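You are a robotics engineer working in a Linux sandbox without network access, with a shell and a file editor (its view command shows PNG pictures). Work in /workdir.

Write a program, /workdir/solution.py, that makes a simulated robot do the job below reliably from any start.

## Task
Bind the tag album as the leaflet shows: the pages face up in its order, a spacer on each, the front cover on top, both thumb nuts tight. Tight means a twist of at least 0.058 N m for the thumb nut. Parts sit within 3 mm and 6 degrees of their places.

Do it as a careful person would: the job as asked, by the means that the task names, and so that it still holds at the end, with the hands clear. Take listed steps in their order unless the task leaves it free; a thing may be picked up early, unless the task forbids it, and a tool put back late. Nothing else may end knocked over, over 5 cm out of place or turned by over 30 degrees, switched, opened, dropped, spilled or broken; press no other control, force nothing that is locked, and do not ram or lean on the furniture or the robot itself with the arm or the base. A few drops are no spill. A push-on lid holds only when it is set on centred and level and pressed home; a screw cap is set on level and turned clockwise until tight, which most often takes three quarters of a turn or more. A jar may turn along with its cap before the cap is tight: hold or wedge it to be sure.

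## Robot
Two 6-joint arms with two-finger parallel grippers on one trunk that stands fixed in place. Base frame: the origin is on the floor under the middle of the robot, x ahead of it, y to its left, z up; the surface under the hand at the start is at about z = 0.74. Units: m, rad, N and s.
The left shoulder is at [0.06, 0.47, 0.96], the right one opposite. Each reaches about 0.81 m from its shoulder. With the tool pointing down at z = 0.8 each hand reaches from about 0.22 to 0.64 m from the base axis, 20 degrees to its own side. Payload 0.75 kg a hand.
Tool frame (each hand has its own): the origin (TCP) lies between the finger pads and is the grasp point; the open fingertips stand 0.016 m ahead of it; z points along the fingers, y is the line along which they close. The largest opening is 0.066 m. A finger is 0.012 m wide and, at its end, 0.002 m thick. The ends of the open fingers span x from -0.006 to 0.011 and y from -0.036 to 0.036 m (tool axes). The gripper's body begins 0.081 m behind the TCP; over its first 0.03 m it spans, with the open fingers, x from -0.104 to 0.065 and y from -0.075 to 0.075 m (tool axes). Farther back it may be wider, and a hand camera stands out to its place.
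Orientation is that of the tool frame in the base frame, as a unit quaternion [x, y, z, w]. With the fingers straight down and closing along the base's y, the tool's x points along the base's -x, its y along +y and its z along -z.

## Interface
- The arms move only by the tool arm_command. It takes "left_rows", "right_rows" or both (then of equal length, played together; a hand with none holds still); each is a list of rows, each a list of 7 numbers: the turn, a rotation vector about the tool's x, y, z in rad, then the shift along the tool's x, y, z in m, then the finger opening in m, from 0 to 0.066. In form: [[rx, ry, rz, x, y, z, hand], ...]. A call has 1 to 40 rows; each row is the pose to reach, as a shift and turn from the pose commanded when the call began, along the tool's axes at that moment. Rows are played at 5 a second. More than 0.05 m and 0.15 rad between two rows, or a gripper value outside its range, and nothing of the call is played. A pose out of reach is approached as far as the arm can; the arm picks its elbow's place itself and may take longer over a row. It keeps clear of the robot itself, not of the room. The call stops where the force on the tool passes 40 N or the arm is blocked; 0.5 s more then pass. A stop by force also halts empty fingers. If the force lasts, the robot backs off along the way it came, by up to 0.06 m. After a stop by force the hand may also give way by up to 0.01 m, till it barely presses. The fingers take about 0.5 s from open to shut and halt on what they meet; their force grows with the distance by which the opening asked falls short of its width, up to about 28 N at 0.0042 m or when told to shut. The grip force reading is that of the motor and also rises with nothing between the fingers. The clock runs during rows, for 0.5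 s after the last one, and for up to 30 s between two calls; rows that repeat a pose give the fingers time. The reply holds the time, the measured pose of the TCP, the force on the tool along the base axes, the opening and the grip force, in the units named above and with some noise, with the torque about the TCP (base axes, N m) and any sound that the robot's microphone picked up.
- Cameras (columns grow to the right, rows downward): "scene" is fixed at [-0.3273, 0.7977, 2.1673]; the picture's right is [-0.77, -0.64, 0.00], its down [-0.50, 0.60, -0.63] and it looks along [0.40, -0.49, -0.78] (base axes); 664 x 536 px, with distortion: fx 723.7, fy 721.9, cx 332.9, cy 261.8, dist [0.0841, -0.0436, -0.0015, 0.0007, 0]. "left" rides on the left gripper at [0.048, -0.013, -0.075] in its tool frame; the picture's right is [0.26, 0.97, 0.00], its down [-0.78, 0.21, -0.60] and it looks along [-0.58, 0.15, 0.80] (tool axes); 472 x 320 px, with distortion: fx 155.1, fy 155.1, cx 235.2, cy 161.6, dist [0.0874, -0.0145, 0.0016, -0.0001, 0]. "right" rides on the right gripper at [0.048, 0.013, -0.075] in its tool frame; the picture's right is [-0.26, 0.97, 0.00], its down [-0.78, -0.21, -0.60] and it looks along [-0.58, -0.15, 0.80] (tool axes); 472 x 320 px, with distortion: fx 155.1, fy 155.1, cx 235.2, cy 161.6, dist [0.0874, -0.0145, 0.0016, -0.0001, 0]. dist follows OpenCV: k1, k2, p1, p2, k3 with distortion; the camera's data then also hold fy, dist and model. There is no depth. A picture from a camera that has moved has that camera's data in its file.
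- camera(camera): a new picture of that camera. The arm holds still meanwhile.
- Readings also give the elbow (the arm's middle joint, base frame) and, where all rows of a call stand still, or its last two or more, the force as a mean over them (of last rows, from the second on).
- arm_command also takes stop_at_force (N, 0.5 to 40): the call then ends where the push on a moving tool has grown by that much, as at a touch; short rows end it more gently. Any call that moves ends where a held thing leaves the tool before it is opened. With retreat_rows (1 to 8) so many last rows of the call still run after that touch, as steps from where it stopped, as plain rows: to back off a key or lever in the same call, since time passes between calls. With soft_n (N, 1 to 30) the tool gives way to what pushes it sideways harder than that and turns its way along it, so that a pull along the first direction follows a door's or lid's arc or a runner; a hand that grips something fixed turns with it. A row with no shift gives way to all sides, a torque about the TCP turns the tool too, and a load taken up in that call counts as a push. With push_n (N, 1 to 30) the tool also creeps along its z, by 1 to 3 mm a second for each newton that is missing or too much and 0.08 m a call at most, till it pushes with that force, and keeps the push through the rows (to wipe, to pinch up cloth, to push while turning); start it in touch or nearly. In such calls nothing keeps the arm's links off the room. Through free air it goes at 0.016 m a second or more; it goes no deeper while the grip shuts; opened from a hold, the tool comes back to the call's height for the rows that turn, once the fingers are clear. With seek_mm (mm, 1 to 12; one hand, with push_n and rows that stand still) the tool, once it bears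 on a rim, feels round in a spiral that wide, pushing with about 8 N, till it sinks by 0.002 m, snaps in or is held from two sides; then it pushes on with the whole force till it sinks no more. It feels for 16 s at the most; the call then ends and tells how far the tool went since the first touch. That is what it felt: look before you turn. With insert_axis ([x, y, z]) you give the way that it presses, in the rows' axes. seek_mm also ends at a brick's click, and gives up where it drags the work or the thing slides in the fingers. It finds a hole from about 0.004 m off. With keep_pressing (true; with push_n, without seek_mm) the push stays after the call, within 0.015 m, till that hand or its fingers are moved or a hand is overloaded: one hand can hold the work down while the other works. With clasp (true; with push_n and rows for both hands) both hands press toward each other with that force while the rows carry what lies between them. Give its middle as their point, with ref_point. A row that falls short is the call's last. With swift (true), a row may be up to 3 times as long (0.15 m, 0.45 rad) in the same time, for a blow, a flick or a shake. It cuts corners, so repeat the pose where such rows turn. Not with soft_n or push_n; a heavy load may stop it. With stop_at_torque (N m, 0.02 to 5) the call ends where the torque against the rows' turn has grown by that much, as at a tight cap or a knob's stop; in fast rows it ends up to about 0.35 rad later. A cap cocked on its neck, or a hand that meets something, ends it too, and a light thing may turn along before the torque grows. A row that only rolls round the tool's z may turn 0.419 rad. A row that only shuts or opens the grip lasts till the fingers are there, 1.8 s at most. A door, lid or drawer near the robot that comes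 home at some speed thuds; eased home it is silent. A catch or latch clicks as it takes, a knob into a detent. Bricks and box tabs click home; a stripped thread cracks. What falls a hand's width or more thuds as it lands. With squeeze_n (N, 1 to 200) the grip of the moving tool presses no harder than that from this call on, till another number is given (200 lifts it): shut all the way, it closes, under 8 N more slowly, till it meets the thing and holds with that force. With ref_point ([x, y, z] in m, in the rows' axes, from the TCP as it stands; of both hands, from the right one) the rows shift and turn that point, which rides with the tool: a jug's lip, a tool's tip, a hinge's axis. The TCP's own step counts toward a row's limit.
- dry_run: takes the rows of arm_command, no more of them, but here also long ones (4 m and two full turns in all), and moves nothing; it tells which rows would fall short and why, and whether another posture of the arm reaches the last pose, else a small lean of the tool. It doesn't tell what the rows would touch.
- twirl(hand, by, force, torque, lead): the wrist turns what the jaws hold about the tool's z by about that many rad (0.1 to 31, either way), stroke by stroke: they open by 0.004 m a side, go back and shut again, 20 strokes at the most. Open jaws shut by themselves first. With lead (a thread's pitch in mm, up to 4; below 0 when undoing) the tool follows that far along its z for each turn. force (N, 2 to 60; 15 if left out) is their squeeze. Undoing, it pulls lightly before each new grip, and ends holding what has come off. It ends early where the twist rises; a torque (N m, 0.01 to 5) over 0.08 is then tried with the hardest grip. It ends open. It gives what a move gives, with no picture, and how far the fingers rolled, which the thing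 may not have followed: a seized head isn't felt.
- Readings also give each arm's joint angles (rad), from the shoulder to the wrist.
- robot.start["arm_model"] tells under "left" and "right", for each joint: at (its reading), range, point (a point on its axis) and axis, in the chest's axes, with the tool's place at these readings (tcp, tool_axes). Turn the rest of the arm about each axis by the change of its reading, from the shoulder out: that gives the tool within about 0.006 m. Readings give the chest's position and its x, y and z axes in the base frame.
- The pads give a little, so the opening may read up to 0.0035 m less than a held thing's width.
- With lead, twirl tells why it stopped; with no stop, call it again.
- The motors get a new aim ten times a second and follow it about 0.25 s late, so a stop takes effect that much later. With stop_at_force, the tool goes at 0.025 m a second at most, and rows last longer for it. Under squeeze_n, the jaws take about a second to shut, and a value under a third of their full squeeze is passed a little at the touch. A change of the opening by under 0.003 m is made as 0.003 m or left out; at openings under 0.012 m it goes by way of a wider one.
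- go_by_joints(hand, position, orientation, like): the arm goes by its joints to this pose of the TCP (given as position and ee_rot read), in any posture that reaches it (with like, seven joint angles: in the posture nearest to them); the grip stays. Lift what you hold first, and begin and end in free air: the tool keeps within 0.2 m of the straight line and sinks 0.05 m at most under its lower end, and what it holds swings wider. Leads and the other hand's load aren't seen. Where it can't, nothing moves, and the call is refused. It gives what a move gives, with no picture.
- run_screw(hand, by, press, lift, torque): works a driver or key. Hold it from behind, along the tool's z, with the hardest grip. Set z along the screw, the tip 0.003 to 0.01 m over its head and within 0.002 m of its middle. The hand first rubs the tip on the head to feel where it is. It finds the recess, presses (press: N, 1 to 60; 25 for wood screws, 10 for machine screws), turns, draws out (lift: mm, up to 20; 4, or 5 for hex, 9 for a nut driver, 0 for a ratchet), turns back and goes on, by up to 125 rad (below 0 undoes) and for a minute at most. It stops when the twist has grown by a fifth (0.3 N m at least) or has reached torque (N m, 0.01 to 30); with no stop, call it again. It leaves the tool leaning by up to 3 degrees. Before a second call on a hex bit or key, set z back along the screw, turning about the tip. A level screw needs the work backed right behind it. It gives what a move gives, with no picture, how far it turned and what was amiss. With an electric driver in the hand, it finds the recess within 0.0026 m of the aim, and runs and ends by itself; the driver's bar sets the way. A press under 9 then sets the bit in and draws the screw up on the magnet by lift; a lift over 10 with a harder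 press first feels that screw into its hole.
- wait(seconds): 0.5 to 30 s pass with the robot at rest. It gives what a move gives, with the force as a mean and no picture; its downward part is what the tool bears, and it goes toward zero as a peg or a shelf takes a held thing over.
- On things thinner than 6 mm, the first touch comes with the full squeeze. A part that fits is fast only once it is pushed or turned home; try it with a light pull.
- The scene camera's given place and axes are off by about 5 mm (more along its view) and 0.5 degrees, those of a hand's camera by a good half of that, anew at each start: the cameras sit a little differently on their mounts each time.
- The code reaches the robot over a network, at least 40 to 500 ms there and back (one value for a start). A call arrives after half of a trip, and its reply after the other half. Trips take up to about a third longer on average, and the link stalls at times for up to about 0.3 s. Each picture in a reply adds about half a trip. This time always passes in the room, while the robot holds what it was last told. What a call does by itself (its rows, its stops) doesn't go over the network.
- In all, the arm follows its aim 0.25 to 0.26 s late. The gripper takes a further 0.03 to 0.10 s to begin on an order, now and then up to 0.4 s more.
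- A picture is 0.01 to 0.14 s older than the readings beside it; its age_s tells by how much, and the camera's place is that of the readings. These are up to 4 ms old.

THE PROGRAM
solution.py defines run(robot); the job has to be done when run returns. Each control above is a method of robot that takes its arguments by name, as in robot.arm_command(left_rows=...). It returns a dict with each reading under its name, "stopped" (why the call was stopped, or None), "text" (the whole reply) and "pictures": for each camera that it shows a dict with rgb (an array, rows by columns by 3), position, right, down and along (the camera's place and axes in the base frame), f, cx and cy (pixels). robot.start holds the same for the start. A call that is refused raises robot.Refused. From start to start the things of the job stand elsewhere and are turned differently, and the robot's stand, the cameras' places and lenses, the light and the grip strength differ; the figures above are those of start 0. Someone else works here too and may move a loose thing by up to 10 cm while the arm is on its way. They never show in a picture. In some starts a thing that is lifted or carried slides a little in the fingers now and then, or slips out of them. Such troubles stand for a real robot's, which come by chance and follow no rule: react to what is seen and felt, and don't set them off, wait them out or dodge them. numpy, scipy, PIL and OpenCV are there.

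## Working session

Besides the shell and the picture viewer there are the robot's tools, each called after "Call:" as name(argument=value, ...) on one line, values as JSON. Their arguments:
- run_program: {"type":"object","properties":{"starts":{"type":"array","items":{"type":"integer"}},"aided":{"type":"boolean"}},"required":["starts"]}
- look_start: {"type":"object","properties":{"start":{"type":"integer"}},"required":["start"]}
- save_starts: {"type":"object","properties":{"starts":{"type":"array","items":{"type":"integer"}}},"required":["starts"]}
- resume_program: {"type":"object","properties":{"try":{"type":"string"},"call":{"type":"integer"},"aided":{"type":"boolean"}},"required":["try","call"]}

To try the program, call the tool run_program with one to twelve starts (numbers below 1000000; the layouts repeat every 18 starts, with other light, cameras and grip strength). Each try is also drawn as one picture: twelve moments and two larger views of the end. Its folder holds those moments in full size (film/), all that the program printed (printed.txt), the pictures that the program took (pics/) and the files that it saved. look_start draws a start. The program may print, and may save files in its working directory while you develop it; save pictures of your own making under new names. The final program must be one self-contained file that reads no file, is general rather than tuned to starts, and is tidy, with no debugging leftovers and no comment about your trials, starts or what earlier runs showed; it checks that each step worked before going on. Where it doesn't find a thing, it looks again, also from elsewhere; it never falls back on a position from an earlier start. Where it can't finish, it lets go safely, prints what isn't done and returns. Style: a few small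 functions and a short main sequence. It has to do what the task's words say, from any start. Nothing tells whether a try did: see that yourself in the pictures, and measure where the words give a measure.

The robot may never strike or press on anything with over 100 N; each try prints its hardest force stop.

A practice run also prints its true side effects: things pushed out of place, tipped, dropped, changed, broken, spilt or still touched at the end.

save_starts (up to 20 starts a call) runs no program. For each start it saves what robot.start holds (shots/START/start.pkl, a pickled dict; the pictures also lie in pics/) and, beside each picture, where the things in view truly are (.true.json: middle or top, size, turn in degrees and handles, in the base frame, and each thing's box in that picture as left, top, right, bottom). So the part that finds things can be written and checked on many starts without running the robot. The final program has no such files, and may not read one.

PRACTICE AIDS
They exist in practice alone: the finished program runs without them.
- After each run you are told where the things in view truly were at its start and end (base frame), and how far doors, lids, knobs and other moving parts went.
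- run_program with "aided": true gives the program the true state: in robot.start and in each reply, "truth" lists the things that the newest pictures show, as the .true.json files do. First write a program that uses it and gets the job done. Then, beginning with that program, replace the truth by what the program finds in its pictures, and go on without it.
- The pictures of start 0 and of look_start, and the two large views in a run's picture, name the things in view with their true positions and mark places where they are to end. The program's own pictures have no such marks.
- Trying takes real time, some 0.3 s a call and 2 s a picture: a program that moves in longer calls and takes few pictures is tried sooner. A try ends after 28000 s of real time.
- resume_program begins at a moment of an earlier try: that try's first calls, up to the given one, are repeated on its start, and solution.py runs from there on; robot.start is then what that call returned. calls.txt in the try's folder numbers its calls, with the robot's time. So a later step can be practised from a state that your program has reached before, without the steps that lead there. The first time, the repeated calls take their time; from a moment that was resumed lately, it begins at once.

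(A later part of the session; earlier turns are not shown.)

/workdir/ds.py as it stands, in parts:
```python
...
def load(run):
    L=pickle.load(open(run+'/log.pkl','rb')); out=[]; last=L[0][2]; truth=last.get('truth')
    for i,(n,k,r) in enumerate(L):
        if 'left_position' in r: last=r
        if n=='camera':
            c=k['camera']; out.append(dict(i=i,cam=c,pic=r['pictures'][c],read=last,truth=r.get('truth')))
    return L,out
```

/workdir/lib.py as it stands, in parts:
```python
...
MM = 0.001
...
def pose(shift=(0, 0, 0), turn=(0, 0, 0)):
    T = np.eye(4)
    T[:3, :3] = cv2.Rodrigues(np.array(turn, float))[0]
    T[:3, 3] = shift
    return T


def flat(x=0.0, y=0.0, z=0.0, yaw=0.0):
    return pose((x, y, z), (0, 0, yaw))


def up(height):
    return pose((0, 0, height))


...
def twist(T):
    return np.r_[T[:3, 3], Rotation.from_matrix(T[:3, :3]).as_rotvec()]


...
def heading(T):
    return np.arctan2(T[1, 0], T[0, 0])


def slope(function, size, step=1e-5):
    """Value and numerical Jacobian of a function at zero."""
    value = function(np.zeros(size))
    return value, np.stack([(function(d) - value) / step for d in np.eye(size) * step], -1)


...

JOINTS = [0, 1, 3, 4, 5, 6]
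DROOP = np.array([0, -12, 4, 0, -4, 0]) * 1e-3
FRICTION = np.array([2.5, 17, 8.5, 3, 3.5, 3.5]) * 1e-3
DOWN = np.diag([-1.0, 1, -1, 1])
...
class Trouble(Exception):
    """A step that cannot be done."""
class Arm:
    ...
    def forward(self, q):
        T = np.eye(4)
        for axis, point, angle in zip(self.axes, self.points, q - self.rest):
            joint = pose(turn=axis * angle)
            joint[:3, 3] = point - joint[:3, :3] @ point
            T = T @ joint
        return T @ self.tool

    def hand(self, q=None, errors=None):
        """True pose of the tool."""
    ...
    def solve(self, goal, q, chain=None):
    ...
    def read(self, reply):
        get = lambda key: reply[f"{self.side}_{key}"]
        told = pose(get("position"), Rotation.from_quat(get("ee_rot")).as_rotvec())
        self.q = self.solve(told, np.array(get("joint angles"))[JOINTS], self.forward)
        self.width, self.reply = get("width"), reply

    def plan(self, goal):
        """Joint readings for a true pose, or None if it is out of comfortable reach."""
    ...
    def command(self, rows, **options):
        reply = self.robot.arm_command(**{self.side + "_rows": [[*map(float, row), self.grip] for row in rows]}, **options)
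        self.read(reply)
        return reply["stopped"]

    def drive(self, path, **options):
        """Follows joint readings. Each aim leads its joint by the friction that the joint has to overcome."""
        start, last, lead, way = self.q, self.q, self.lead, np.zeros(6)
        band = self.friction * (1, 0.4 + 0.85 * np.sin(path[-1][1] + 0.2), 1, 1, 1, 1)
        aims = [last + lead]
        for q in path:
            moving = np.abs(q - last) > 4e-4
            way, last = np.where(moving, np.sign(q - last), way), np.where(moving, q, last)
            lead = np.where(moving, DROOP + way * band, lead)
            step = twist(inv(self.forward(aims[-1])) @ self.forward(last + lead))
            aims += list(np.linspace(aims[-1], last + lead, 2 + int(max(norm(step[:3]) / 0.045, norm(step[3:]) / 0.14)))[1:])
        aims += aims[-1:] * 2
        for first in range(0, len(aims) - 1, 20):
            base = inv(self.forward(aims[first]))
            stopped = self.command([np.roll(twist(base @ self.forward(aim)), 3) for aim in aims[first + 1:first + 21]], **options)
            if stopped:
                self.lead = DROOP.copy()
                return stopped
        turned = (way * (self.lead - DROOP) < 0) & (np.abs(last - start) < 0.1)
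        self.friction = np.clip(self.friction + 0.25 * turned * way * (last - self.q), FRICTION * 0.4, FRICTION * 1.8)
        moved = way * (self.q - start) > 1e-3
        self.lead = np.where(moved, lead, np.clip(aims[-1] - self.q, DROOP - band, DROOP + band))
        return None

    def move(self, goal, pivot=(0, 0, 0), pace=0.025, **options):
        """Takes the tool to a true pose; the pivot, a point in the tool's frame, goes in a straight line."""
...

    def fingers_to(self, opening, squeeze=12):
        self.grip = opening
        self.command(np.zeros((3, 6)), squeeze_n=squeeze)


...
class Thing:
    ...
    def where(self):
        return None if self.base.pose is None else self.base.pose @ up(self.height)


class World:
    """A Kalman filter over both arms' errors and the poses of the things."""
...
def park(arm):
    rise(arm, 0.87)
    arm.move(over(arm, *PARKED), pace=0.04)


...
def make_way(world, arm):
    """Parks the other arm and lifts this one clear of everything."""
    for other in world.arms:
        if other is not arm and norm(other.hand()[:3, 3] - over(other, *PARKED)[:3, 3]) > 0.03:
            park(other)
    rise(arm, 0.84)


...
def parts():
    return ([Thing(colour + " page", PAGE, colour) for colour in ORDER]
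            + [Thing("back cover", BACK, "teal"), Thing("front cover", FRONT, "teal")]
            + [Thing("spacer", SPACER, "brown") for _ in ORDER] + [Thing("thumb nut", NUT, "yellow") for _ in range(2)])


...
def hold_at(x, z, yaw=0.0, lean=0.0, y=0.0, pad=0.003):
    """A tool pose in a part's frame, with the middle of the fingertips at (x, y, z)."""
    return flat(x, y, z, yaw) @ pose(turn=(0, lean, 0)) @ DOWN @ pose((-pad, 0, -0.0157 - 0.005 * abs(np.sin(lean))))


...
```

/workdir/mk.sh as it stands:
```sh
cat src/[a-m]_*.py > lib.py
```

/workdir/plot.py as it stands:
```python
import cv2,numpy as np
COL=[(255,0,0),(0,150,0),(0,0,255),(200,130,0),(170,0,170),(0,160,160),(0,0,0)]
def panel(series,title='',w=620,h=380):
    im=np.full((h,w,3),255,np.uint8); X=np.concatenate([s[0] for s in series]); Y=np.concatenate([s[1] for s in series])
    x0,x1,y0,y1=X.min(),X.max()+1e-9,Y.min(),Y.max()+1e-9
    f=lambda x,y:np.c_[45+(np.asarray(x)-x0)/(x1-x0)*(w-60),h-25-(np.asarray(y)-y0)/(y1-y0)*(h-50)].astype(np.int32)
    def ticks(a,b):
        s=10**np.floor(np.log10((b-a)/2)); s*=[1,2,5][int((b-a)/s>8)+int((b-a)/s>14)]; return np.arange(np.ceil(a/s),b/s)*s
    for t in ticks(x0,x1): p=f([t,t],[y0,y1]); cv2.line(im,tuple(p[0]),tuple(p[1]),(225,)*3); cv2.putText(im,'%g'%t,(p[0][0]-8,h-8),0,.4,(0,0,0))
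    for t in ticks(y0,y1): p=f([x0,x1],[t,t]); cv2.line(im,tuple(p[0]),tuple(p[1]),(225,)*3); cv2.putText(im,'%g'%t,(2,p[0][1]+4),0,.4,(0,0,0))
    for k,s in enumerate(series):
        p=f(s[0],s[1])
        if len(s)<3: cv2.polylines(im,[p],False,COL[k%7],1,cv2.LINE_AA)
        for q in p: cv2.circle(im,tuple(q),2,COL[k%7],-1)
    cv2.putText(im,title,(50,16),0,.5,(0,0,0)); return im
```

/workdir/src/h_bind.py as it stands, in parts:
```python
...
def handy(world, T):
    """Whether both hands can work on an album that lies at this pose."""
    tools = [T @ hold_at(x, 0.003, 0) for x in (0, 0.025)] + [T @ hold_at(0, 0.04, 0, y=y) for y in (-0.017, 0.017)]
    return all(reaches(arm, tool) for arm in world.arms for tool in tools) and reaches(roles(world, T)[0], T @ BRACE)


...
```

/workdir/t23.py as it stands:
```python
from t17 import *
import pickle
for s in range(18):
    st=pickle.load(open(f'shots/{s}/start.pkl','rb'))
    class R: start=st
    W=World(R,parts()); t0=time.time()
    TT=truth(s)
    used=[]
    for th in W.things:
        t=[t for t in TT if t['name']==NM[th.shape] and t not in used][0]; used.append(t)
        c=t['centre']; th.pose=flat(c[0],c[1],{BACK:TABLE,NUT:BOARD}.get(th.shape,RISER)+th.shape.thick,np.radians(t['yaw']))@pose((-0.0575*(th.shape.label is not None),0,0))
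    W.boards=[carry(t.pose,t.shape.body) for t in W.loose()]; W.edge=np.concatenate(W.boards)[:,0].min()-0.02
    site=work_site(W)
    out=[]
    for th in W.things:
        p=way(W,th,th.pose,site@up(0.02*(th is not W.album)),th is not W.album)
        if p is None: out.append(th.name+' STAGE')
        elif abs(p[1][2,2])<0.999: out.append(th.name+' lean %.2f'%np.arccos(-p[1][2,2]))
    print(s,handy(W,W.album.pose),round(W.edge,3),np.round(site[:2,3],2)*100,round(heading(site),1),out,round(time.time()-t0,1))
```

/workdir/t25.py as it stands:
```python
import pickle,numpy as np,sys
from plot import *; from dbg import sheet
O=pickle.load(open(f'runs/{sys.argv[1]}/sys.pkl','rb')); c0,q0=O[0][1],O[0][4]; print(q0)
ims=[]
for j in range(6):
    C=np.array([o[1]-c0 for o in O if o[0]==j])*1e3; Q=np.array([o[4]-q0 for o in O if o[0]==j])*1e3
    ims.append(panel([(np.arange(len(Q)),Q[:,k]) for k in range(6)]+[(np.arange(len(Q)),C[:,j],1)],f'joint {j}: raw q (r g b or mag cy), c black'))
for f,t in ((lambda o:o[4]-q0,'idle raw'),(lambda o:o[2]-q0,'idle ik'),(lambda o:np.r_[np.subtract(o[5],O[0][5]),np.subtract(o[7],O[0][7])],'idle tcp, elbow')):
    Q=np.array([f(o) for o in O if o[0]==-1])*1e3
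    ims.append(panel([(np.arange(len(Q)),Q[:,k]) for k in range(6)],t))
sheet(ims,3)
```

```bash
cd /workdir; cat > solution.py <<'E'
import sys
sys.path.insert(0,'/workdir')
from dev import *
from lib import *
def run(robot):
    W=World(robot,parts()); a=W.arms[0]; park(W.arms[1]); out=[]
    a.move(flat(0.31,0.0,0.85,1.5)@DOWN); a.move(flat(0.31,0.0,0.82,1.5)@DOWN)
    def go(c,tag):
        T=a.forward(c)
        a.read(robot.go_by_joints(hand='left',position=T[:3,3].tolist(),orientation=Rotation.from_matrix(T[:3,:3]).as_quat().tolist(),like=np.insert(c,2,0).tolist()))
        r=a.reply; out.append((tag,c.copy(),a.q.copy(),r['clock'],np.array(r['left_joint angles'])[JOINTS],r['left_position'],r['left_ee_rot'],r['left_elbow']))
    c0=a.q.copy()
    for k in range(10): go(c0,-1)
    print(a.reply['text'][-200:])
    for j in range(6):
        amp=[12,40,30,18,21,18][j]; st=[1.5,4,3,2,3,2][j]
        seq=np.r_[np.arange(0,amp,st),np.arange(amp,-amp,-st),np.arange(-amp,amp,st),np.arange(amp,-0.1,-st)]
        for v in seq: go(c0+np.eye(6)[j]*v*1e-3,j)
    print((out[0][2]-c0)*1e3,np.diff([o[3] for o in out]).mean())
    pickle.dump(out,open('sys.pkl','wb'))
E
sed -i 's/o\[4\]-q0 for o in O if o\[0\]==j/o[2]-c0 for o in O if o[0]==j/' t25.py
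```

```text
(no output)
```

Call:
run_program(starts=[3], aided=true)

```text
start 3: the program ran to its end; ended at 331 s after 337 calls; force stops 0; side effects: none; picture: runs/015_start3/film.png
truly, at the start (base frame, m): back cover middle [0.43, 0.043, 0.767], turned -86.0 degrees; album page middle [0.511, 0.348, 0.76], turned -87.0 degrees; spine spacer middle [0.319, 0.207, 0.758], turned -87.0 degrees; album page middle [0.325, -0.28, 0.76], turned -90.0 degrees; spine spacer middle [0.419, 0.212, 0.758], turned -87.0 degrees; album page middle [0.312, 0.337, 0.76], turned -87.0 degrees; spine spacer middle [0.519, 0.218, 0.758], turned -87.0 degrees; album page middle [0.425, -0.28, 0.76], turned -90.0 degrees; spine spacer middle [0.325, -0.15, 0.758], turned -90.0 degrees; album page middle [0.412, 0.342, 0.76], turned -87.0 degrees; spine spacer middle [0.425, -0.15, 0.758], turned -90.0 degrees; front cover middle [0.525, -0.28, 0.757], turned -90.0 degrees; thumb nut middle [0.5, -0.155, 0.755], turned 90.0 degrees; thumb nut middle [0.551, -0.17, 0.755], turned -83.0 degrees; page board middle [0.414, 0.307, 0.748], turned -87.0 degrees; cover board middle [0.425, -0.245, 0.748], turned -90.0 degrees
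truly, at the end (base frame, m): back cover middle [0.43, 0.043, 0.767], turned -86.0 degrees; album page middle [0.511, 0.348, 0.76], turned -87.0 degrees; spine spacer middle [0.319, 0.207, 0.758], turned -87.0 degrees; album page middle [0.325, -0.28, 0.76], turned -90.0 degrees; spine spacer middle [0.419, 0.212, 0.758], turned -87.0 degrees; album page middle [0.312, 0.337, 0.76], turned -87.0 degrees; spine spacer middle [0.519, 0.218, 0.758], turned -87.0 degrees; album page middle [0.425, -0.28, 0.76], turned -90.0 degrees; spine spacer middle [0.325, -0.15, 0.758], turned -90.0 degrees; album page middle [0.412, 0.342, 0.76], turned -87.0 degrees; spine spacer middle [0.425, -0.15, 0.758], turned -90.0 degrees; front cover middle [0.525, -0.28, 0.757], turned -90.0 degrees; thumb nut middle [0.5, -0.155, 0.755], turned 90.0 degrees; thumb nut middle [0.551, -0.17, 0.755], turned -83.0 degrees; cover board middle [0.425, -0.245, 0.748], turned -90.0 degrees; page board middle [0.414, 0.307, 0.748], turned -87.0 degrees
t angles: [0.407, -0.003, 0.0, 2.047, 0.005, 1.115, 0.401]
right_elbow: [0.1141, -0.4468, 1.2601]
chest position: [0.0001, -0.0, 0.9602]
chest axes: [[1.0, 0.0, 0.0], [0.0, 1.0, 0.0], [0.0, 0.0, 1.0]]
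[-0.17163719  4.93872855  3.54210638 -0.39979085 -2.16566383  0.01319224] 0.9645645645645645
```

```bash
cd /workdir; python3 t25.py 015_start3
```

```text
[ 1.086  0.787  1.175 -0.007  1.19   2.588]
```

View /workdir/v/a.png

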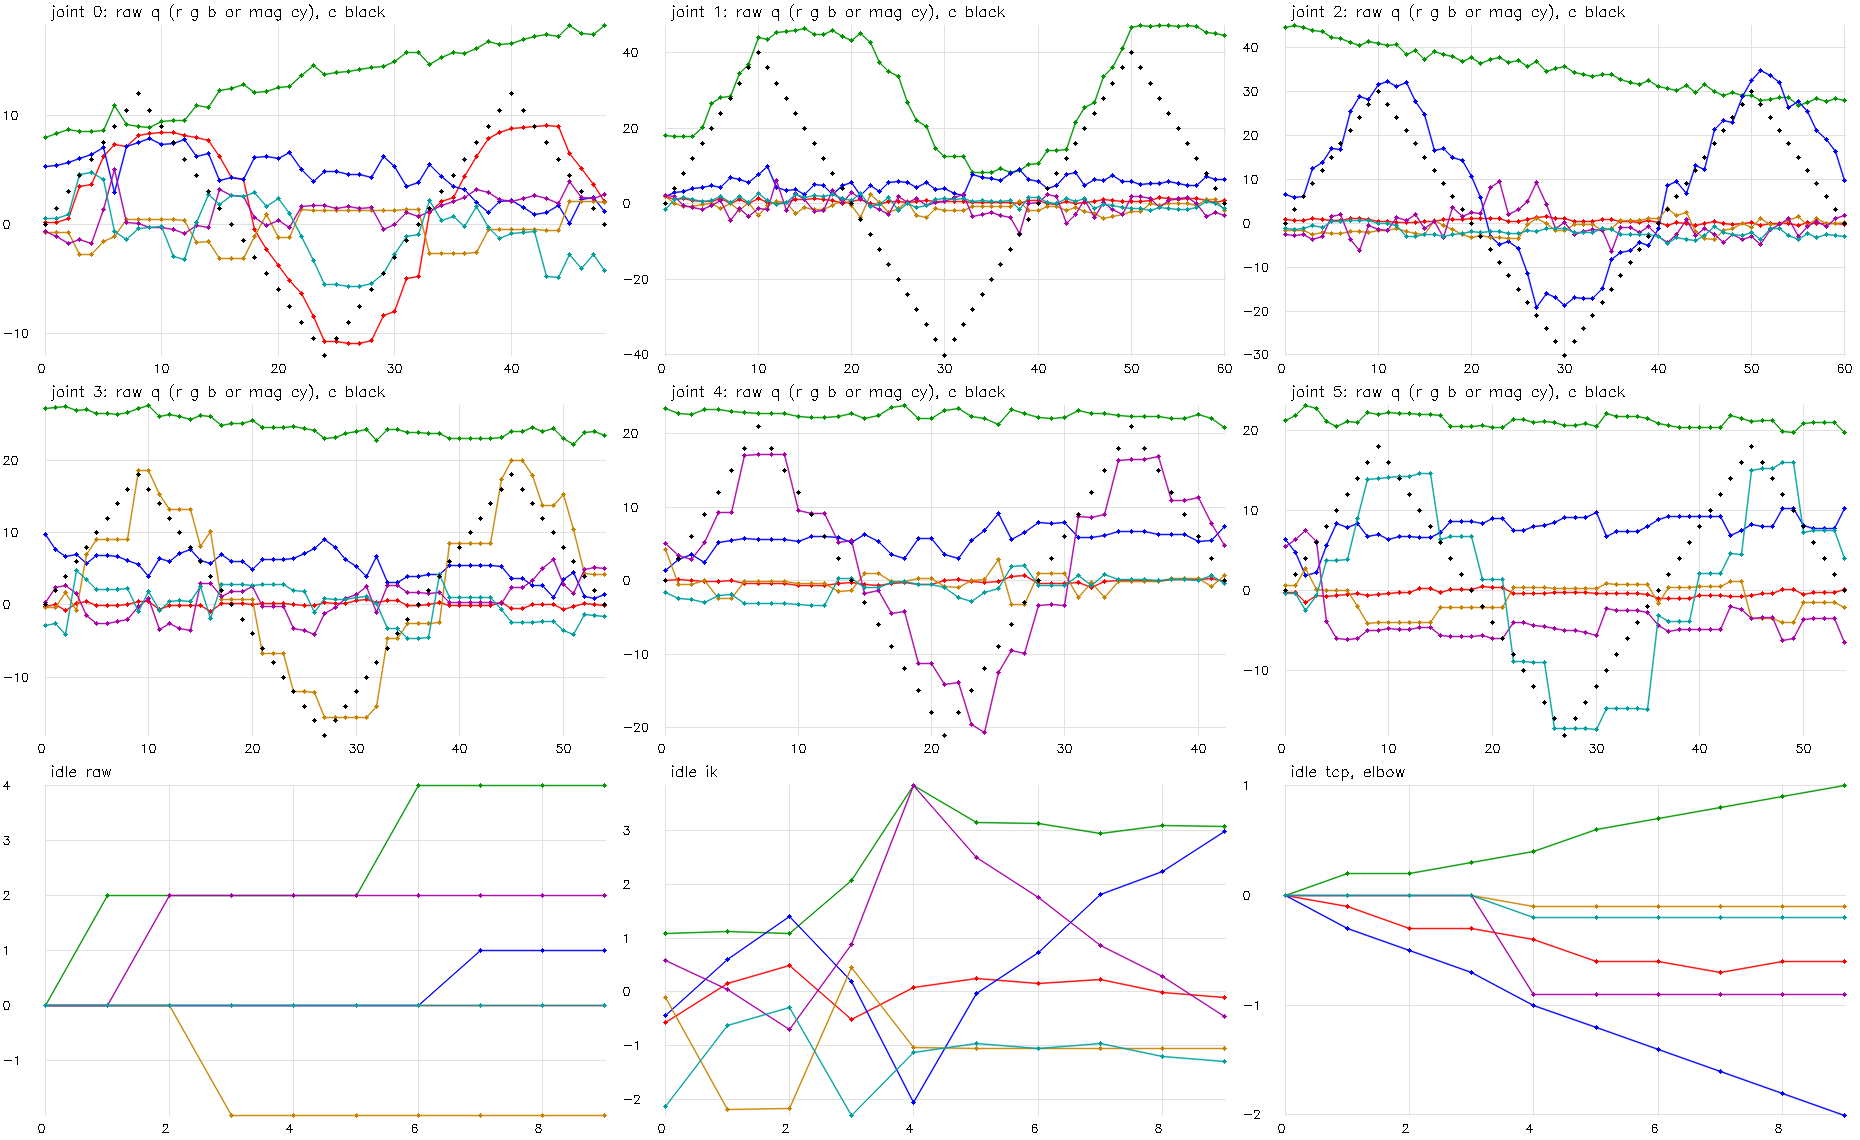

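```bash
cd /workdir; cat > solution.py <<'E'
import sys
sys.path.insert(0,'/workdir')
from dev import *
from lib import *
def run(robot):
    W=World(robot,parts()); a=W.arms[0]; park(W.arms[1]); out=[]
    Z=lambda z,roll=0,x=0:[0,0,roll,x,0,z]
    for rep in range(2):
      for n in (38,16,8,4,2,1):
        a.move(flat(0.31,0.0,0.92,1.5)@DOWN); a.move(flat(0.31,0.0,0.90,1.5)@DOWN)
        for k in range(15):
            a.command([Z(z) for z in np.linspace(0,0.004,n+1)[1:]]+[Z(0.004)]*2); r=a.reply
            out.append((n,rep,np.array(r['left_joint angles'])[JOINTS],r['left_position'],a.q,r['clock']))
    pickle.dump(out,open('sys.pkl','wb'))
E
cat > t29.py <<'E'
import pickle,numpy as np,sys
np.set_printoptions(precision=1,suppress=True,linewidth=200)
O=pickle.load(open(f'runs/{sys.argv[1]}/sys.pkl','rb'))
for tag in dict.fromkeys(o[0] for o in O):
    dP=np.concatenate([np.diff([o[3] for o in O if o[:2]==(tag,r)],axis=0) for r in(0,1)])*1e3
    dQ=np.concatenate([np.diff([o[4] for o in O if o[:2]==(tag,r)],axis=0) for r in(0,1)])*1e3
    print(tag,'dp',dP.mean(0),dP.std(0),'dq',dQ.mean(0),dQ.std(0)); print('   lat',np.hypot(*dP[:,:2].T))
E
```

```text
(no output)
```

Call:
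run_program(starts=[3], aided=true)

```text
start 3: the program ran to its end; ended at 673 s after 205 calls; force stops 0; side effects: none; picture: runs/016_start3/film.png
truly, at the start (base frame, m): back cover middle [0.43, 0.043, 0.767], turned -86.0 degrees; album page middle [0.511, 0.348, 0.76], turned -87.0 degrees; spine spacer middle [0.319, 0.207, 0.758], turned -87.0 degrees; album page middle [0.325, -0.28, 0.76], turned -90.0 degrees; spine spacer middle [0.419, 0.212, 0.758], turned -87.0 degrees; album page middle [0.312, 0.337, 0.76], turned -87.0 degrees; spine spacer middle [0.519, 0.218, 0.758], turned -87.0 degrees; album page middle [0.425, -0.28, 0.76], turned -90.0 degrees; spine spacer middle [0.325, -0.15, 0.758], turned -90.0 degrees; album page middle [0.412, 0.342, 0.76], turned -87.0 degrees; spine spacer middle [0.425, -0.15, 0.758], turned -90.0 degrees; front cover middle [0.525, -0.28, 0.757], turned -90.0 degrees; thumb nut middle [0.5, -0.155, 0.755], turned 90.0 degrees; thumb nut middle [0.551, -0.17, 0.755], turned -83.0 degrees; page board middle [0.414, 0.307, 0.748], turned -87.0 degrees; cover board middle [0.425, -0.245, 0.748], turned -90.0 degrees
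truly, at the end (base frame, m): back cover middle [0.43, 0.043, 0.767], turned -86.0 degrees; album page middle [0.511, 0.348, 0.76], turned -87.0 degrees; spine spacer middle [0.319, 0.207, 0.758], turned -87.0 degrees; album page middle [0.325, -0.28, 0.76], turned -90.0 degrees; spine spacer middle [0.419, 0.212, 0.758], turned -87.0 degrees; album page middle [0.312, 0.337, 0.76], turned -87.0 degrees; spine spacer middle [0.519, 0.218, 0.758], turned -87.0 degrees; album page middle [0.425, -0.28, 0.76], turned -90.0 degrees; spine spacer middle [0.325, -0.15, 0.758], turned -90.0 degrees; album page middle [0.412, 0.342, 0.76], turned -87.0 degrees; spine spacer middle [0.425, -0.15, 0.758], turned -90.0 degrees; front cover middle [0.525, -0.28, 0.757], turned -90.0 degrees; thumb nut middle [0.5, -0.155, 0.755], turned 90.0 degrees; thumb nut middle [0.551, -0.17, 0.755], turned -83.0 degrees; cover board middle [0.425, -0.245, 0.748], turned -90.0 degrees; page board middle [0.414, 0.307, 0.748], turned -87.0 degrees
```

```bash
cd /workdir; python3 t29.py 016_start3
```

```text
38 dp [ 0. -0. -4.] [0.2 0.5 0.7] dq [ -0.    4.3   5.8  -0.1 -10.3   0.1] [0.5 1.7 3.3 1.3 3.5 1. ]
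   lat [0.7 0.3 0.3 1.  0.8 0.4 0.1 0.4 0.5 0.6 0.6 0.2 0.6 0.2 0.8 0.1 0.4 0.2 0.4 0.1 0.4 0.8 0.4 0.3 0.1 0.  0.7 0.9]
16 dp [ 0. -0. -4.] [0.3 0.5 1.1] dq [  0.    4.4   5.6   0.  -10.    0. ] [0.5 2.7 4.2 1.1 3.2 1.3]
   lat [0.6 0.8 0.9 0.8 0.9 0.4 0.4 0.2 0.9 0.4 0.3 0.5 0.2 0.3 0.6 0.9 0.4 0.9 0.4 0.6 0.1 0.3 0.1 0.1 0.1 0.1 0.2 0.8]
8 dp [-0.  0. -4.] [0.4 0.6 1.1] dq [  0.    4.2   5.9   0.  -10.   -0. ] [0.6 2.5 3.9 0.9 3.1 0.8]
   lat [0.5 0.9 0.6 0.6 0.6 0.9 0.3 0.4 0.4 0.3 0.6 0.6 1.  1.4 0.4 0.4 0.4 0.4 0.4 0.3 1.2 1.5 1.  0.2 0.2 0.5 0.1 0.3]
4 dp [-0. -0. -4.] [0.3 0.6 1.2] dq [  0.1   4.3   5.9  -0.1 -10.3   0. ] [0.5 2.4 4.2 1.  3.1 0.8]
   lat [0.6 0.6 0.5 0.9 0.2 0.8 1.1 0.7 1.3 0.4 0.3 1.4 1.  0.9 0.1 0.4 0.5 0.2 0.2 0.6 0.3 0.1 0.6 0.5 0.4 0.  0.2 0.4]
2 dp [ 0.  0. -4.] [0.3 0.5 0.6] dq [ -0.1   4.3   5.9   0.  -10.2   0. ] [0.5 2.4 4.3 1.4 3.7 1.1]
   lat [0.1 0.3 0.7 0.6 0.2 0.3 0.2 0.  0.4 0.4 0.9 0.5 1.  0.3 0.9 0.2 0.3 0.1 0.9 0.7 0.6 0.2 0.4 0.2 0.3 0.5 0.9 0.1]
1 dp [ 0.  -0.1 -3.9] [0.3 0.5 0.9] dq [ 0.   4.6  5.2  0.  -9.7  0. ] [0.5 2.7 4.4 0.6 3.1 0.6]
   lat [0.7 0.1 0.1 1.  0.3 0.4 0.3 0.9 0.1 0.4 0.7 0.2 1.2 0.2 0.2 0.8 0.8 0.1 0.2 0.4 1.1 0.2 0.  1.3 0.1 0.2 0.5 1. ]
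```

```bash
cd /workdir; python3 - <<'E'
p='/workdir/src/d_arm.py'; s=open(p).read()
a=s.index('    def drive(self'); b=s.index('    def fingers_to')
s=s[:a]+'''    def drive(self, path, pace=0.004):
        """Follows joint readings. Before a joint sets off, its aim takes up the friction that it has to overcome."""
        start, last, lead, way = self.q, self.q, self.lead, np.zeros(6)
        band = self.friction * (1, 0.4 + 0.85 * np.sin(path[-1][1] + 0.2), 1, 1, 1, 1)
        aims = [last + lead]
        for q in path:
            moving = np.abs(q - last) > 4e-4
            way = np.where(moving, np.sign(q - last), way)
            lead, before, last = np.where(moving, DROOP + way * band, lead), last, np.where(moving, q, last)
            for aim in [before + lead, last + lead][len(aims) > 1:]:
                step = twist(inv(self.forward(aims[-1])) @ self.forward(aim))
                rows = max(norm(step[:3]) / min(0.045, 1.5 * pace), norm(step[3:]) / 0.14)
                aims += list(np.linspace(aims[-1], aim, 2 + int(rows))[1:])
        aims += aims[-1:] * 2
        for first in range(0, len(aims) - 1, 30):
            base = inv(self.forward(aims[first]))
            stopped = self.command([np.roll(twist(base @ self.forward(aim)), 3) for aim in aims[first + 1:first + 31]])
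            if stopped:
                self.lead = DROOP.copy()
                return stopped
        turned = (way * (self.lead - DROOP) < 0) & (np.abs(last - start) < 0.1)
        self.friction = np.clip(self.friction + 0.15 * turned * way * (last - self.q), FRICTION * 0.4, FRICTION * 1.8)
        moved = way * (self.q - start) > 1e-3
        self.lead = np.where(moved, lead, np.clip(aims[-1] - self.q, DROOP - band, DROOP + band))
        return None

    def move(self, goal, pace=0.025):
        """Takes the tool to a true pose along a straight line, slowing down towards the end."""
        here, end = self.hand()[:3, 3], self.plan(goal)
        if end is None:
            raise Trouble(f"the {self.side} hand cannot reach {goal[:3, 3].round(3)}")
        length = norm(goal[:3, 3] - here) + 1e-6
        longest, shares = min(pace / length, 0.12 / (np.abs(end - self.q).max() + 1e-6)), [1.0]
        while shares[0] > 0:
            shares.insert(0, shares[0] - min(longest, 0.003 / length + 0.7 * (1 - shares[0])))
        path = []
        for share in shares[1:]:
            q = self.q + share * (end - self.q)
            T = self.hand(q)
            T[:3, 3] = here + share * (goal[:3, 3] - here)
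            path.append(self.solve(T, q))
        return self.drive(path, min(pace, 0.004 + length / 4))

    def settle(self, goal, within=MM, tries=3, pace=0.025):
        """Moves, and corrects what the soft joints leave undone."""
        for _ in range(tries):
            if self.move(goal, pace):
                return False
            miss = twist(inv(goal) @ self.hand())
            if norm(miss[:2]) < within and abs(miss[2]) < 1.5 * within and norm(miss[3:]) < 20 * within:
                return True
        return False

    def miss(self, goal, held, q=None):
        """How far something held is from a level goal: along the room's axes, and about the vertical."""
        T = self.hand(q) @ held
        return np.r_[T[:3, 3] - goal[:3, 3], heading(T @ inv(goal))]

    def sink(self, goal, held, depth):
        """A short step down that steers towards the line over a goal. The elbow, which sticks, is left alone."""
        miss, J = slope(lambda d: self.miss(goal, held, self.q + d), 6)
        step = np.zeros(6)
        step[STEERING] = np.linalg.solve(J[:, STEERING], -np.r_[0.8 * miss[:2], depth, 0.5 * miss[3]])
        return self.drive([self.q + step])

'''+s[b:]
s=s.replace("JOINTS = [0, 1, 3, 4, 5, 6]\n","JOINTS, STEERING = [0, 1, 3, 4, 5, 6], [0, 1, 4, 5]\n")
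open(p,'w').write(s)
E
sh mk.sh
cat > solution.py <<'E'
import sys
sys.path.insert(0,'/workdir')
from dev import *
from lib import *
def run(robot):
    W=World(robot,parts()); out=[]
    for a in W.arms: park(a)
    for a,x,y in((W.arms[0],0.30,-0.02),(W.arms[0],0.36,0.0),(W.arms[1],0.30,-0.02),(W.arms[1],0.36,0.0)):
        make_way(W,a)
        G=flat(x,y,0.815,1.5); a.move(up(0.05)@G@hold_at(0,0))
        for rep in range(12):
            g=hold_at(0.025*(rep%2),-0.006); held=inv(g); rec=[]
            a.move(G@pose((0.018,0,0.008))@g,0.01); rec.append(a.miss(G@pose((0.018,0,0)),held))
            a.move(up(0.012)@G@g,0.01); rec.append(a.miss(G,held))
            while rec[-1][2]>-0.003 and len(rec)<14:
                a.sink(G,held,0.0025); rec.append(a.miss(G,held))
            out.append((a.side,x,np.array(rec)*1e3,a.friction))
    pickle.dump(out,open('sys.pkl','wb'))
E
cat > t28.py <<'E'
import pickle,numpy as np,sys
from numpy.linalg import norm
O=pickle.load(open(f'runs/{sys.argv[1]}/sys.pkl','rb')); X=[]
for s,x,r,f in O:
    X.append(np.hypot(*[np.interp(0,-r[1:,2],r[1:,k]) for k in(0,1)]))
    if len(sys.argv)>2: print(s[0],x,' '.join('%.1f(%.0f)'%(norm(x[:2]),x[2]) for x in r),' => %.1f'%X[-1])
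print(np.sort(X).round(1)); print([ (o[3]*1e3).round(1) for o in O[11::12]])
E
```

```text
(no output)
```

Call:
run_program(starts=[3], aided=true)

```text
start 3: the program crashed; ended at 608 s after 328 calls; force stops 0; side effects: none; picture: runs/017_start3/film.png
truly, at the start (base frame, m): back cover middle [0.43, 0.043, 0.767], turned -86.0 degrees; album page middle [0.511, 0.348, 0.76], turned -87.0 degrees; spine spacer middle [0.319, 0.207, 0.758], turned -87.0 degrees; album page middle [0.325, -0.28, 0.76], turned -90.0 degrees; spine spacer middle [0.419, 0.212, 0.758], turned -87.0 degrees; album page middle [0.312, 0.337, 0.76], turned -87.0 degrees; spine spacer middle [0.519, 0.218, 0.758], turned -87.0 degrees; album page middle [0.425, -0.28, 0.76], turned -90.0 degrees; spine spacer middle [0.325, -0.15, 0.758], turned -90.0 degrees; album page middle [0.412, 0.342, 0.76], turned -87.0 degrees; spine spacer middle [0.425, -0.15, 0.758], turned -90.0 degrees; front cover middle [0.525, -0.28, 0.757], turned -90.0 degrees; thumb nut middle [0.5, -0.155, 0.755], turned 90.0 degrees; thumb nut middle [0.551, -0.17, 0.755], turned -83.0 degrees; page board middle [0.414, 0.307, 0.748], turned -87.0 degrees; cover board middle [0.425, -0.245, 0.748], turned -90.0 degrees
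truly, at the end (base frame, m): back cover middle [0.43, 0.043, 0.767], turned -86.0 degrees; album page middle [0.511, 0.348, 0.76], turned -87.0 degrees; spine spacer middle [0.319, 0.207, 0.758], turned -87.0 degrees; album page middle [0.325, -0.28, 0.76], turned -90.0 degrees; spine spacer middle [0.419, 0.212, 0.758], turned -87.0 degrees; album page middle [0.312, 0.337, 0.76], turned -87.0 degrees; spine spacer middle [0.519, 0.218, 0.758], turned -87.0 degrees; album page middle [0.425, -0.28, 0.76], turned -90.0 degrees; spine spacer middle [0.325, -0.15, 0.758], turned -90.0 degrees; album page middle [0.412, 0.342, 0.76], turned -87.0 degrees; spine spacer middle [0.425, -0.15, 0.758], turned -90.0 degrees; front cover middle [0.525, -0.28, 0.757], turned -90.0 degrees; thumb nut middle [0.5, -0.155, 0.755], turned 90.0 degrees; thumb nut middle [0.551, -0.17, 0.755], turned -83.0 degrees; page board middle [0.414, 0.307, 0.748], turned -87.0 degrees; cover board middle [0.425, -0.245, 0.748], turned -90.0 degrees
Traceback (most recent call last):
  File "solution.py", line 13, in run
    a.move(G@pose((0.018,0,0.008))@g,0.01); rec.append(a.miss(G@pose((0.018,0,0)),held))
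    ~~~~~~^^^^^^^^^^^^^^^^^^^^^^^^^^^^^^^^
  File "/workdir/lib.py", line 366, in move
    raise Trouble(f"the {self.side} hand cannot reach {goal[:3, 3].round(3)}")
lib.Trouble: the right hand cannot reach [0.363 0.046 0.833]
```

```bash
cd /workdir; python3 t28.py 017_start3 v
```

```text
Traceback (most recent call last):
  File "/workdir/t28.py", line 3, in <module>
    O=pickle.load(open(f'runs/{sys.argv[1]}/sys.pkl','rb')); X=[]
                  ~~~~^^^^^^^^^^^^^^^^^^^^^^^^^^^^^^^^^^^^
FileNotFoundError: [Errno 2] No such file or directory: 'runs/017_start3/sys.pkl'
```

```bash
cd /workdir; sed -i 's/(W.arms\[1\],0.36,0.0)/(W.arms[1],0.36,-0.02)/' solution.py; sed -i 's/for x in (0, 0.025)\] + \[T @ hold_at(0, 0.04/for x in (0, 0.043)] + [T @ hold_at(0, 0.04/' src/h_bind.py; sh mk.sh; python3 t23.py | cut -c1-150
```

```text
0 False 0.31 [34.  2.] -1.5 ['back cover lean 0.30', 'thumb nut STAGE'] 0.8
1 False 0.255 [30. -2.] 1.5 ['thumb nut STAGE'] 0.7
2 False 0.27 [30. -2.] 1.5 [] 0.6
3 False 0.26 [30. -2.] 1.5 [] 0.7
4 False 0.239 [30. -2.] 1.5 [] 0.6Traceback (most recent call last):
  File "/workdir/t23.py", line 13, in <module>
    site=work_site(W)
  File "/workdir/lib.py", line 850, in work_site
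    raise Trouble("there is no room to work on the album")
lib.Trouble: there is no room to work on the album
```

Call:
run_program(starts=[3], aided=true)

```text
start 3: the program ran to its end; ended at 764 s after 409 calls; force stops 0; side effects: none; picture: runs/018_start3/film.png
truly, at the start (base frame, m): back cover middle [0.43, 0.043, 0.767], turned -86.0 degrees; album page middle [0.511, 0.348, 0.76], turned -87.0 degrees; spine spacer middle [0.319, 0.207, 0.758], turned -87.0 degrees; album page middle [0.325, -0.28, 0.76], turned -90.0 degrees; spine spacer middle [0.419, 0.212, 0.758], turned -87.0 degrees; album page middle [0.312, 0.337, 0.76], turned -87.0 degrees; spine spacer middle [0.519, 0.218, 0.758], turned -87.0 degrees; album page middle [0.425, -0.28, 0.76], turned -90.0 degrees; spine spacer middle [0.325, -0.15, 0.758], turned -90.0 degrees; album page middle [0.412, 0.342, 0.76], turned -87.0 degrees; spine spacer middle [0.425, -0.15, 0.758], turned -90.0 degrees; front cover middle [0.525, -0.28, 0.757], turned -90.0 degrees; thumb nut middle [0.5, -0.155, 0.755], turned 90.0 degrees; thumb nut middle [0.551, -0.17, 0.755], turned -83.0 degrees; page board middle [0.414, 0.307, 0.748], turned -87.0 degrees; cover board middle [0.425, -0.245, 0.748], turned -90.0 degrees
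truly, at the end (base frame, m): back cover middle [0.43, 0.043, 0.767], turned -86.0 degrees; album page middle [0.511, 0.348, 0.76], turned -87.0 degrees; spine spacer middle [0.319, 0.207, 0.758], turned -87.0 degrees; album page middle [0.325, -0.28, 0.76], turned -90.0 degrees; spine spacer middle [0.419, 0.212, 0.758], turned -87.0 degrees; album page middle [0.312, 0.337, 0.76], turned -87.0 degrees; spine spacer middle [0.519, 0.218, 0.758], turned -87.0 degrees; album page middle [0.425, -0.28, 0.76], turned -90.0 degrees; spine spacer middle [0.325, -0.15, 0.758], turned -90.0 degrees; album page middle [0.412, 0.342, 0.76], turned -87.0 degrees; spine spacer middle [0.425, -0.15, 0.758], turned -90.0 degrees; front cover middle [0.525, -0.28, 0.757], turned -90.0 degrees; thumb nut middle [0.5, -0.155, 0.755], turned 90.0 degrees; thumb nut middle [0.551, -0.17, 0.755], turned -83.0 degrees; page board middle [0.414, 0.307, 0.748], turned -87.0 degrees; cover board middle [0.425, -0.245, 0.748], turned -90.0 degrees
```

```bash
cd /workdir; python3 t28.py 018_start3 v
```

```text
l 0.3 3.5(4) 2.4(15) 1.5(13) 1.2(11) 1.5(11) 1.8(4) 1.9(2) 2.5(2) 0.2(0) 1.5(-4)  => 0.0
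l 0.3 0.6(6) 1.2(16) 1.1(14) 1.0(13) 0.5(10) 1.2(7) 1.4(6) 0.7(5) 1.3(1) 0.3(-1) 1.0(-4)  => 0.8
l 0.3 0.3(9) 2.5(14) 0.5(11) 3.7(10) 1.5(7) 1.8(5) 0.1(2) 0.8(1) 2.4(-0) 0.9(-4)  => 2.0
l 0.3 1.1(6) 1.0(15) 1.0(13) 1.4(10) 0.5(7) 0.7(4) 2.2(4) 0.8(2) 1.5(-1) 0.7(-4)  => 1.1
l 0.3 0.6(9) 0.9(9) 2.5(9) 1.0(8) 1.8(4) 0.8(1) 2.3(-1) 0.8(-3) 0.8(-7)  => 1.0
l 0.3 0.4(10) 1.4(15) 1.3(12) 0.9(9) 2.4(9) 0.3(6) 2.1(6) 1.6(5) 1.3(-1) 2.0(-5)  => 1.1
l 0.3 3.5(11) 1.7(10) 1.8(9) 0.6(6) 1.0(5) 1.5(4) 1.1(-0) 1.0(-1) 1.1(-3) 1.7(-8)  => 1.0
l 0.3 0.7(10) 2.6(13) 0.7(10) 0.5(6) 0.6(5) 1.5(4) 0.4(1) 1.0(-2) 0.9(-4)  => 0.6
l 0.3 1.7(9) 1.7(13) 2.1(9) 0.8(9) 0.7(6) 1.6(3) 1.3(-1) 1.8(-2) 1.3(-6)  => 1.4
l 0.3 4.1(14) 0.5(12) 1.9(10) 1.3(10) 0.5(6) 1.7(4) 2.0(0) 1.8(-2) 1.1(-3)  => 1.9
l 0.3 3.2(10) 1.7(10) 0.5(8) 1.3(6) 0.6(5) 0.4(0) 1.6(-0) 1.4(-1) 1.8(-5)  => 1.1
l 0.3 0.8(9) 1.4(13) 1.6(11) 1.0(9) 1.4(4) 0.5(2) 4.1(3) 0.7(-1) 1.0(-4)  => 0.7
l 0.36 1.3(7) 0.7(9) 1.7(8) 1.6(8) 1.4(6) 1.1(2) 1.4(-0) 1.4(-2) 1.6(-4)  => 1.3
l 0.36 1.8(8) 1.3(10) 0.7(7) 2.2(7) 1.3(3) 1.0(2) 0.7(-0) 0.4(-5)  => 0.7
l 0.36 1.1(11) 1.1(10) 3.0(6) 1.1(6) 0.6(2) 0.8(-0) 2.4(-1) 2.1(-2) 1.0(-4)  => 0.7
l 0.36 1.8(8) 2.7(11) 2.0(11) 0.9(7) 0.5(6) 0.2(4) 0.8(3) 0.3(-2) 0.5(-4)  => 0.5
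l 0.36 3.3(12) 2.4(8) 1.1(5) 0.8(3) 2.4(2) 0.6(-0) 0.5(-4)  => 0.8
l 0.36 3.8(14) 3.5(11) 0.2(9) 1.6(6) 1.3(5) 0.7(2) 1.2(-1) 1.4(-3)  => 0.4
l 0.36 1.4(10) 1.2(8) 1.5(7) 1.5(7) 1.0(5) 0.4(2) 0.7(0) 0.2(-3)  => 0.6
l 0.36 1.9(12) 0.7(9) 3.0(10) 1.3(7) 1.2(3) 1.5(2) 1.2(1) 0.9(-3) 1.4(-5)  => 0.8
l 0.36 2.2(8) 1.9(10) 2.0(8) 0.9(4) 1.7(4) 0.8(3) 0.5(1) 0.9(-4)  => 0.3
l 0.36 3.3(14) 0.4(9) 1.8(7) 1.7(6) 2.2(5) 1.5(4) 0.2(1) 0.2(-2) 0.9(-7)  => 0.1
l 0.36 2.4(11) 1.7(10) 1.4(9) 0.1(7) 0.5(5) 0.6(2) 0.6(-1) 1.2(-4)  => 0.6
l 0.36 1.5(16) 1.4(9) 2.8(6) 1.1(5) 0.9(2) 1.6(1) 0.1(-1) 1.2(-5)  => 0.6
r 0.3 0.9(7) 1.0(8) 1.2(6) 1.4(2) 1.0(1) 1.4(-0) 0.8(-3) 1.2(-6)  => 0.8
r 0.3 2.7(5) 2.6(11) 1.5(7) 1.8(4) 0.3(2) 0.3(-2) 1.0(-5)  => 0.3
r 0.3 0.8(8) 1.9(13) 3.2(7) 1.4(4) 1.1(0) 0.9(-2) 2.8(-3) 1.0(-4)  => 1.1
r 0.3 1.8(5) 1.2(12) 2.1(7) 0.9(3) 1.3(1) 0.5(-0) 0.5(-4)  => 0.3
r 0.3 1.8(8) 0.9(12) 1.4(8) 0.9(3) 0.6(0) 2.0(-1) 0.9(-1) 0.1(-3) 0.9(-9)  => 0.0
r 0.3 0.7(9) 2.3(13) 1.9(7) 1.8(5) 1.2(2) 1.6(1) 1.3(-2) 1.2(-4)  => 0.4
r 0.3 1.4(7) 1.6(12) 1.4(12) 1.8(6) 0.5(6) 0.4(3) 0.7(2) 0.8(-3) 1.5(-5)  => 0.0
r 0.3 2.2(9) 0.8(12) 2.8(5) 2.8(3) 1.9(1) 0.6(-0) 0.4(-5)  => 0.7
r 0.3 2.9(8) 1.4(12) 1.9(8) 0.3(6) 0.4(4) 1.1(-1) 0.6(-3) 1.2(-4)  => 0.8
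r 0.3 3.4(4) 2.3(13) 1.7(8) 3.4(4) 0.7(1) 1.7(-1) 0.9(-3) 0.7(-5)  => 0.4
r 0.3 2.8(8) 2.0(12) 2.3(5) 2.0(4) 1.6(3) 1.9(-0) 1.3(-4)  => 1.9
r 0.3 2.8(6) 1.7(12) 1.6(8) 0.5(4) 0.7(1) 0.9(-1) 0.6(-2) 0.2(-5)  => 0.8
r 0.36 2.1(2) 0.3(14) 1.6(8) 0.3(7) 1.3(1) 1.1(-1) 1.9(-1) 0.6(-4)  => 1.1
r 0.36 2.2(5) 0.6(10) 1.9(8) 1.4(4) 1.0(2) 0.8(-3) 1.1(-5)  => 0.8
r 0.36 3.4(10) 2.5(12) 3.4(8) 2.6(3) 0.2(3) 1.3(1) 0.8(-1) 1.1(-5)  => 0.9
r 0.36 2.2(10) 0.9(12) 0.1(8) 0.5(3) 1.3(0) 1.1(-0) 0.5(-4)  => 1.0
r 0.36 1.8(8) 2.0(13) 2.7(6) 0.9(4) 2.4(4) 0.9(1) 0.4(-3) 0.3(-6)  => 0.7
r 0.36 3.1(11) 2.3(12) 1.5(8) 1.5(4) 0.2(2) 0.6(-2) 0.7(-4)  => 0.3
r 0.36 2.7(9) 0.5(13) 2.3(8) 1.5(5) 1.6(2) 1.3(1) 0.8(-4)  => 1.0
r 0.36 1.2(8) 0.9(15) 1.9(7) 0.7(7) 0.5(3) 0.4(2) 1.5(-3)  => 0.7
r 0.36 0.6(7) 2.2(11) 3.0(8) 0.8(3) 2.1(1) 0.8(-2) 0.6(-2) 1.7(-7)  => 1.5
r 0.36 1.3(7) 1.9(14) 2.6(9) 1.9(6) 1.4(3) 1.5(-2) 0.7(-2) 0.5(-5)  => 0.6
r 0.36 1.3(10) 0.9(11) 0.9(8) 1.3(3) 1.2(-1) 0.3(-1) 0.8(-2) 0.9(-6)  => 0.5
r 0.36 4.6(11) 0.9(11) 2.5(6) 0.2(4) 0.8(-1) 0.3(-1) 0.5(-4)  => 0.7
[0.  0.  0.  0.1 0.3 0.3 0.3 0.3 0.4 0.4 0.4 0.5 0.5 0.6 0.6 0.6 0.6 0.6
 0.7 0.7 0.7 0.7 0.7 0.7 0.7 0.8 0.8 0.8 0.8 0.8 0.8 0.8 0.9 1.  1.  1.
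 1.  1.1 1.1 1.1 1.1 1.1 1.3 1.4 1.5 1.9 1.9 2. ]
[array([ 2.4, 21.5,  9.8,  1.3,  4.9,  2.8]), array([ 2.8, 21.8,  8.1,  2.7,  5.5,  2.4]), array([ 2.5, 24.1,  7.9,  1.7,  6. ,  1.8]), array([ 3.2, 20.8,  9.1,  2.2,  1.4,  1.5])]
```

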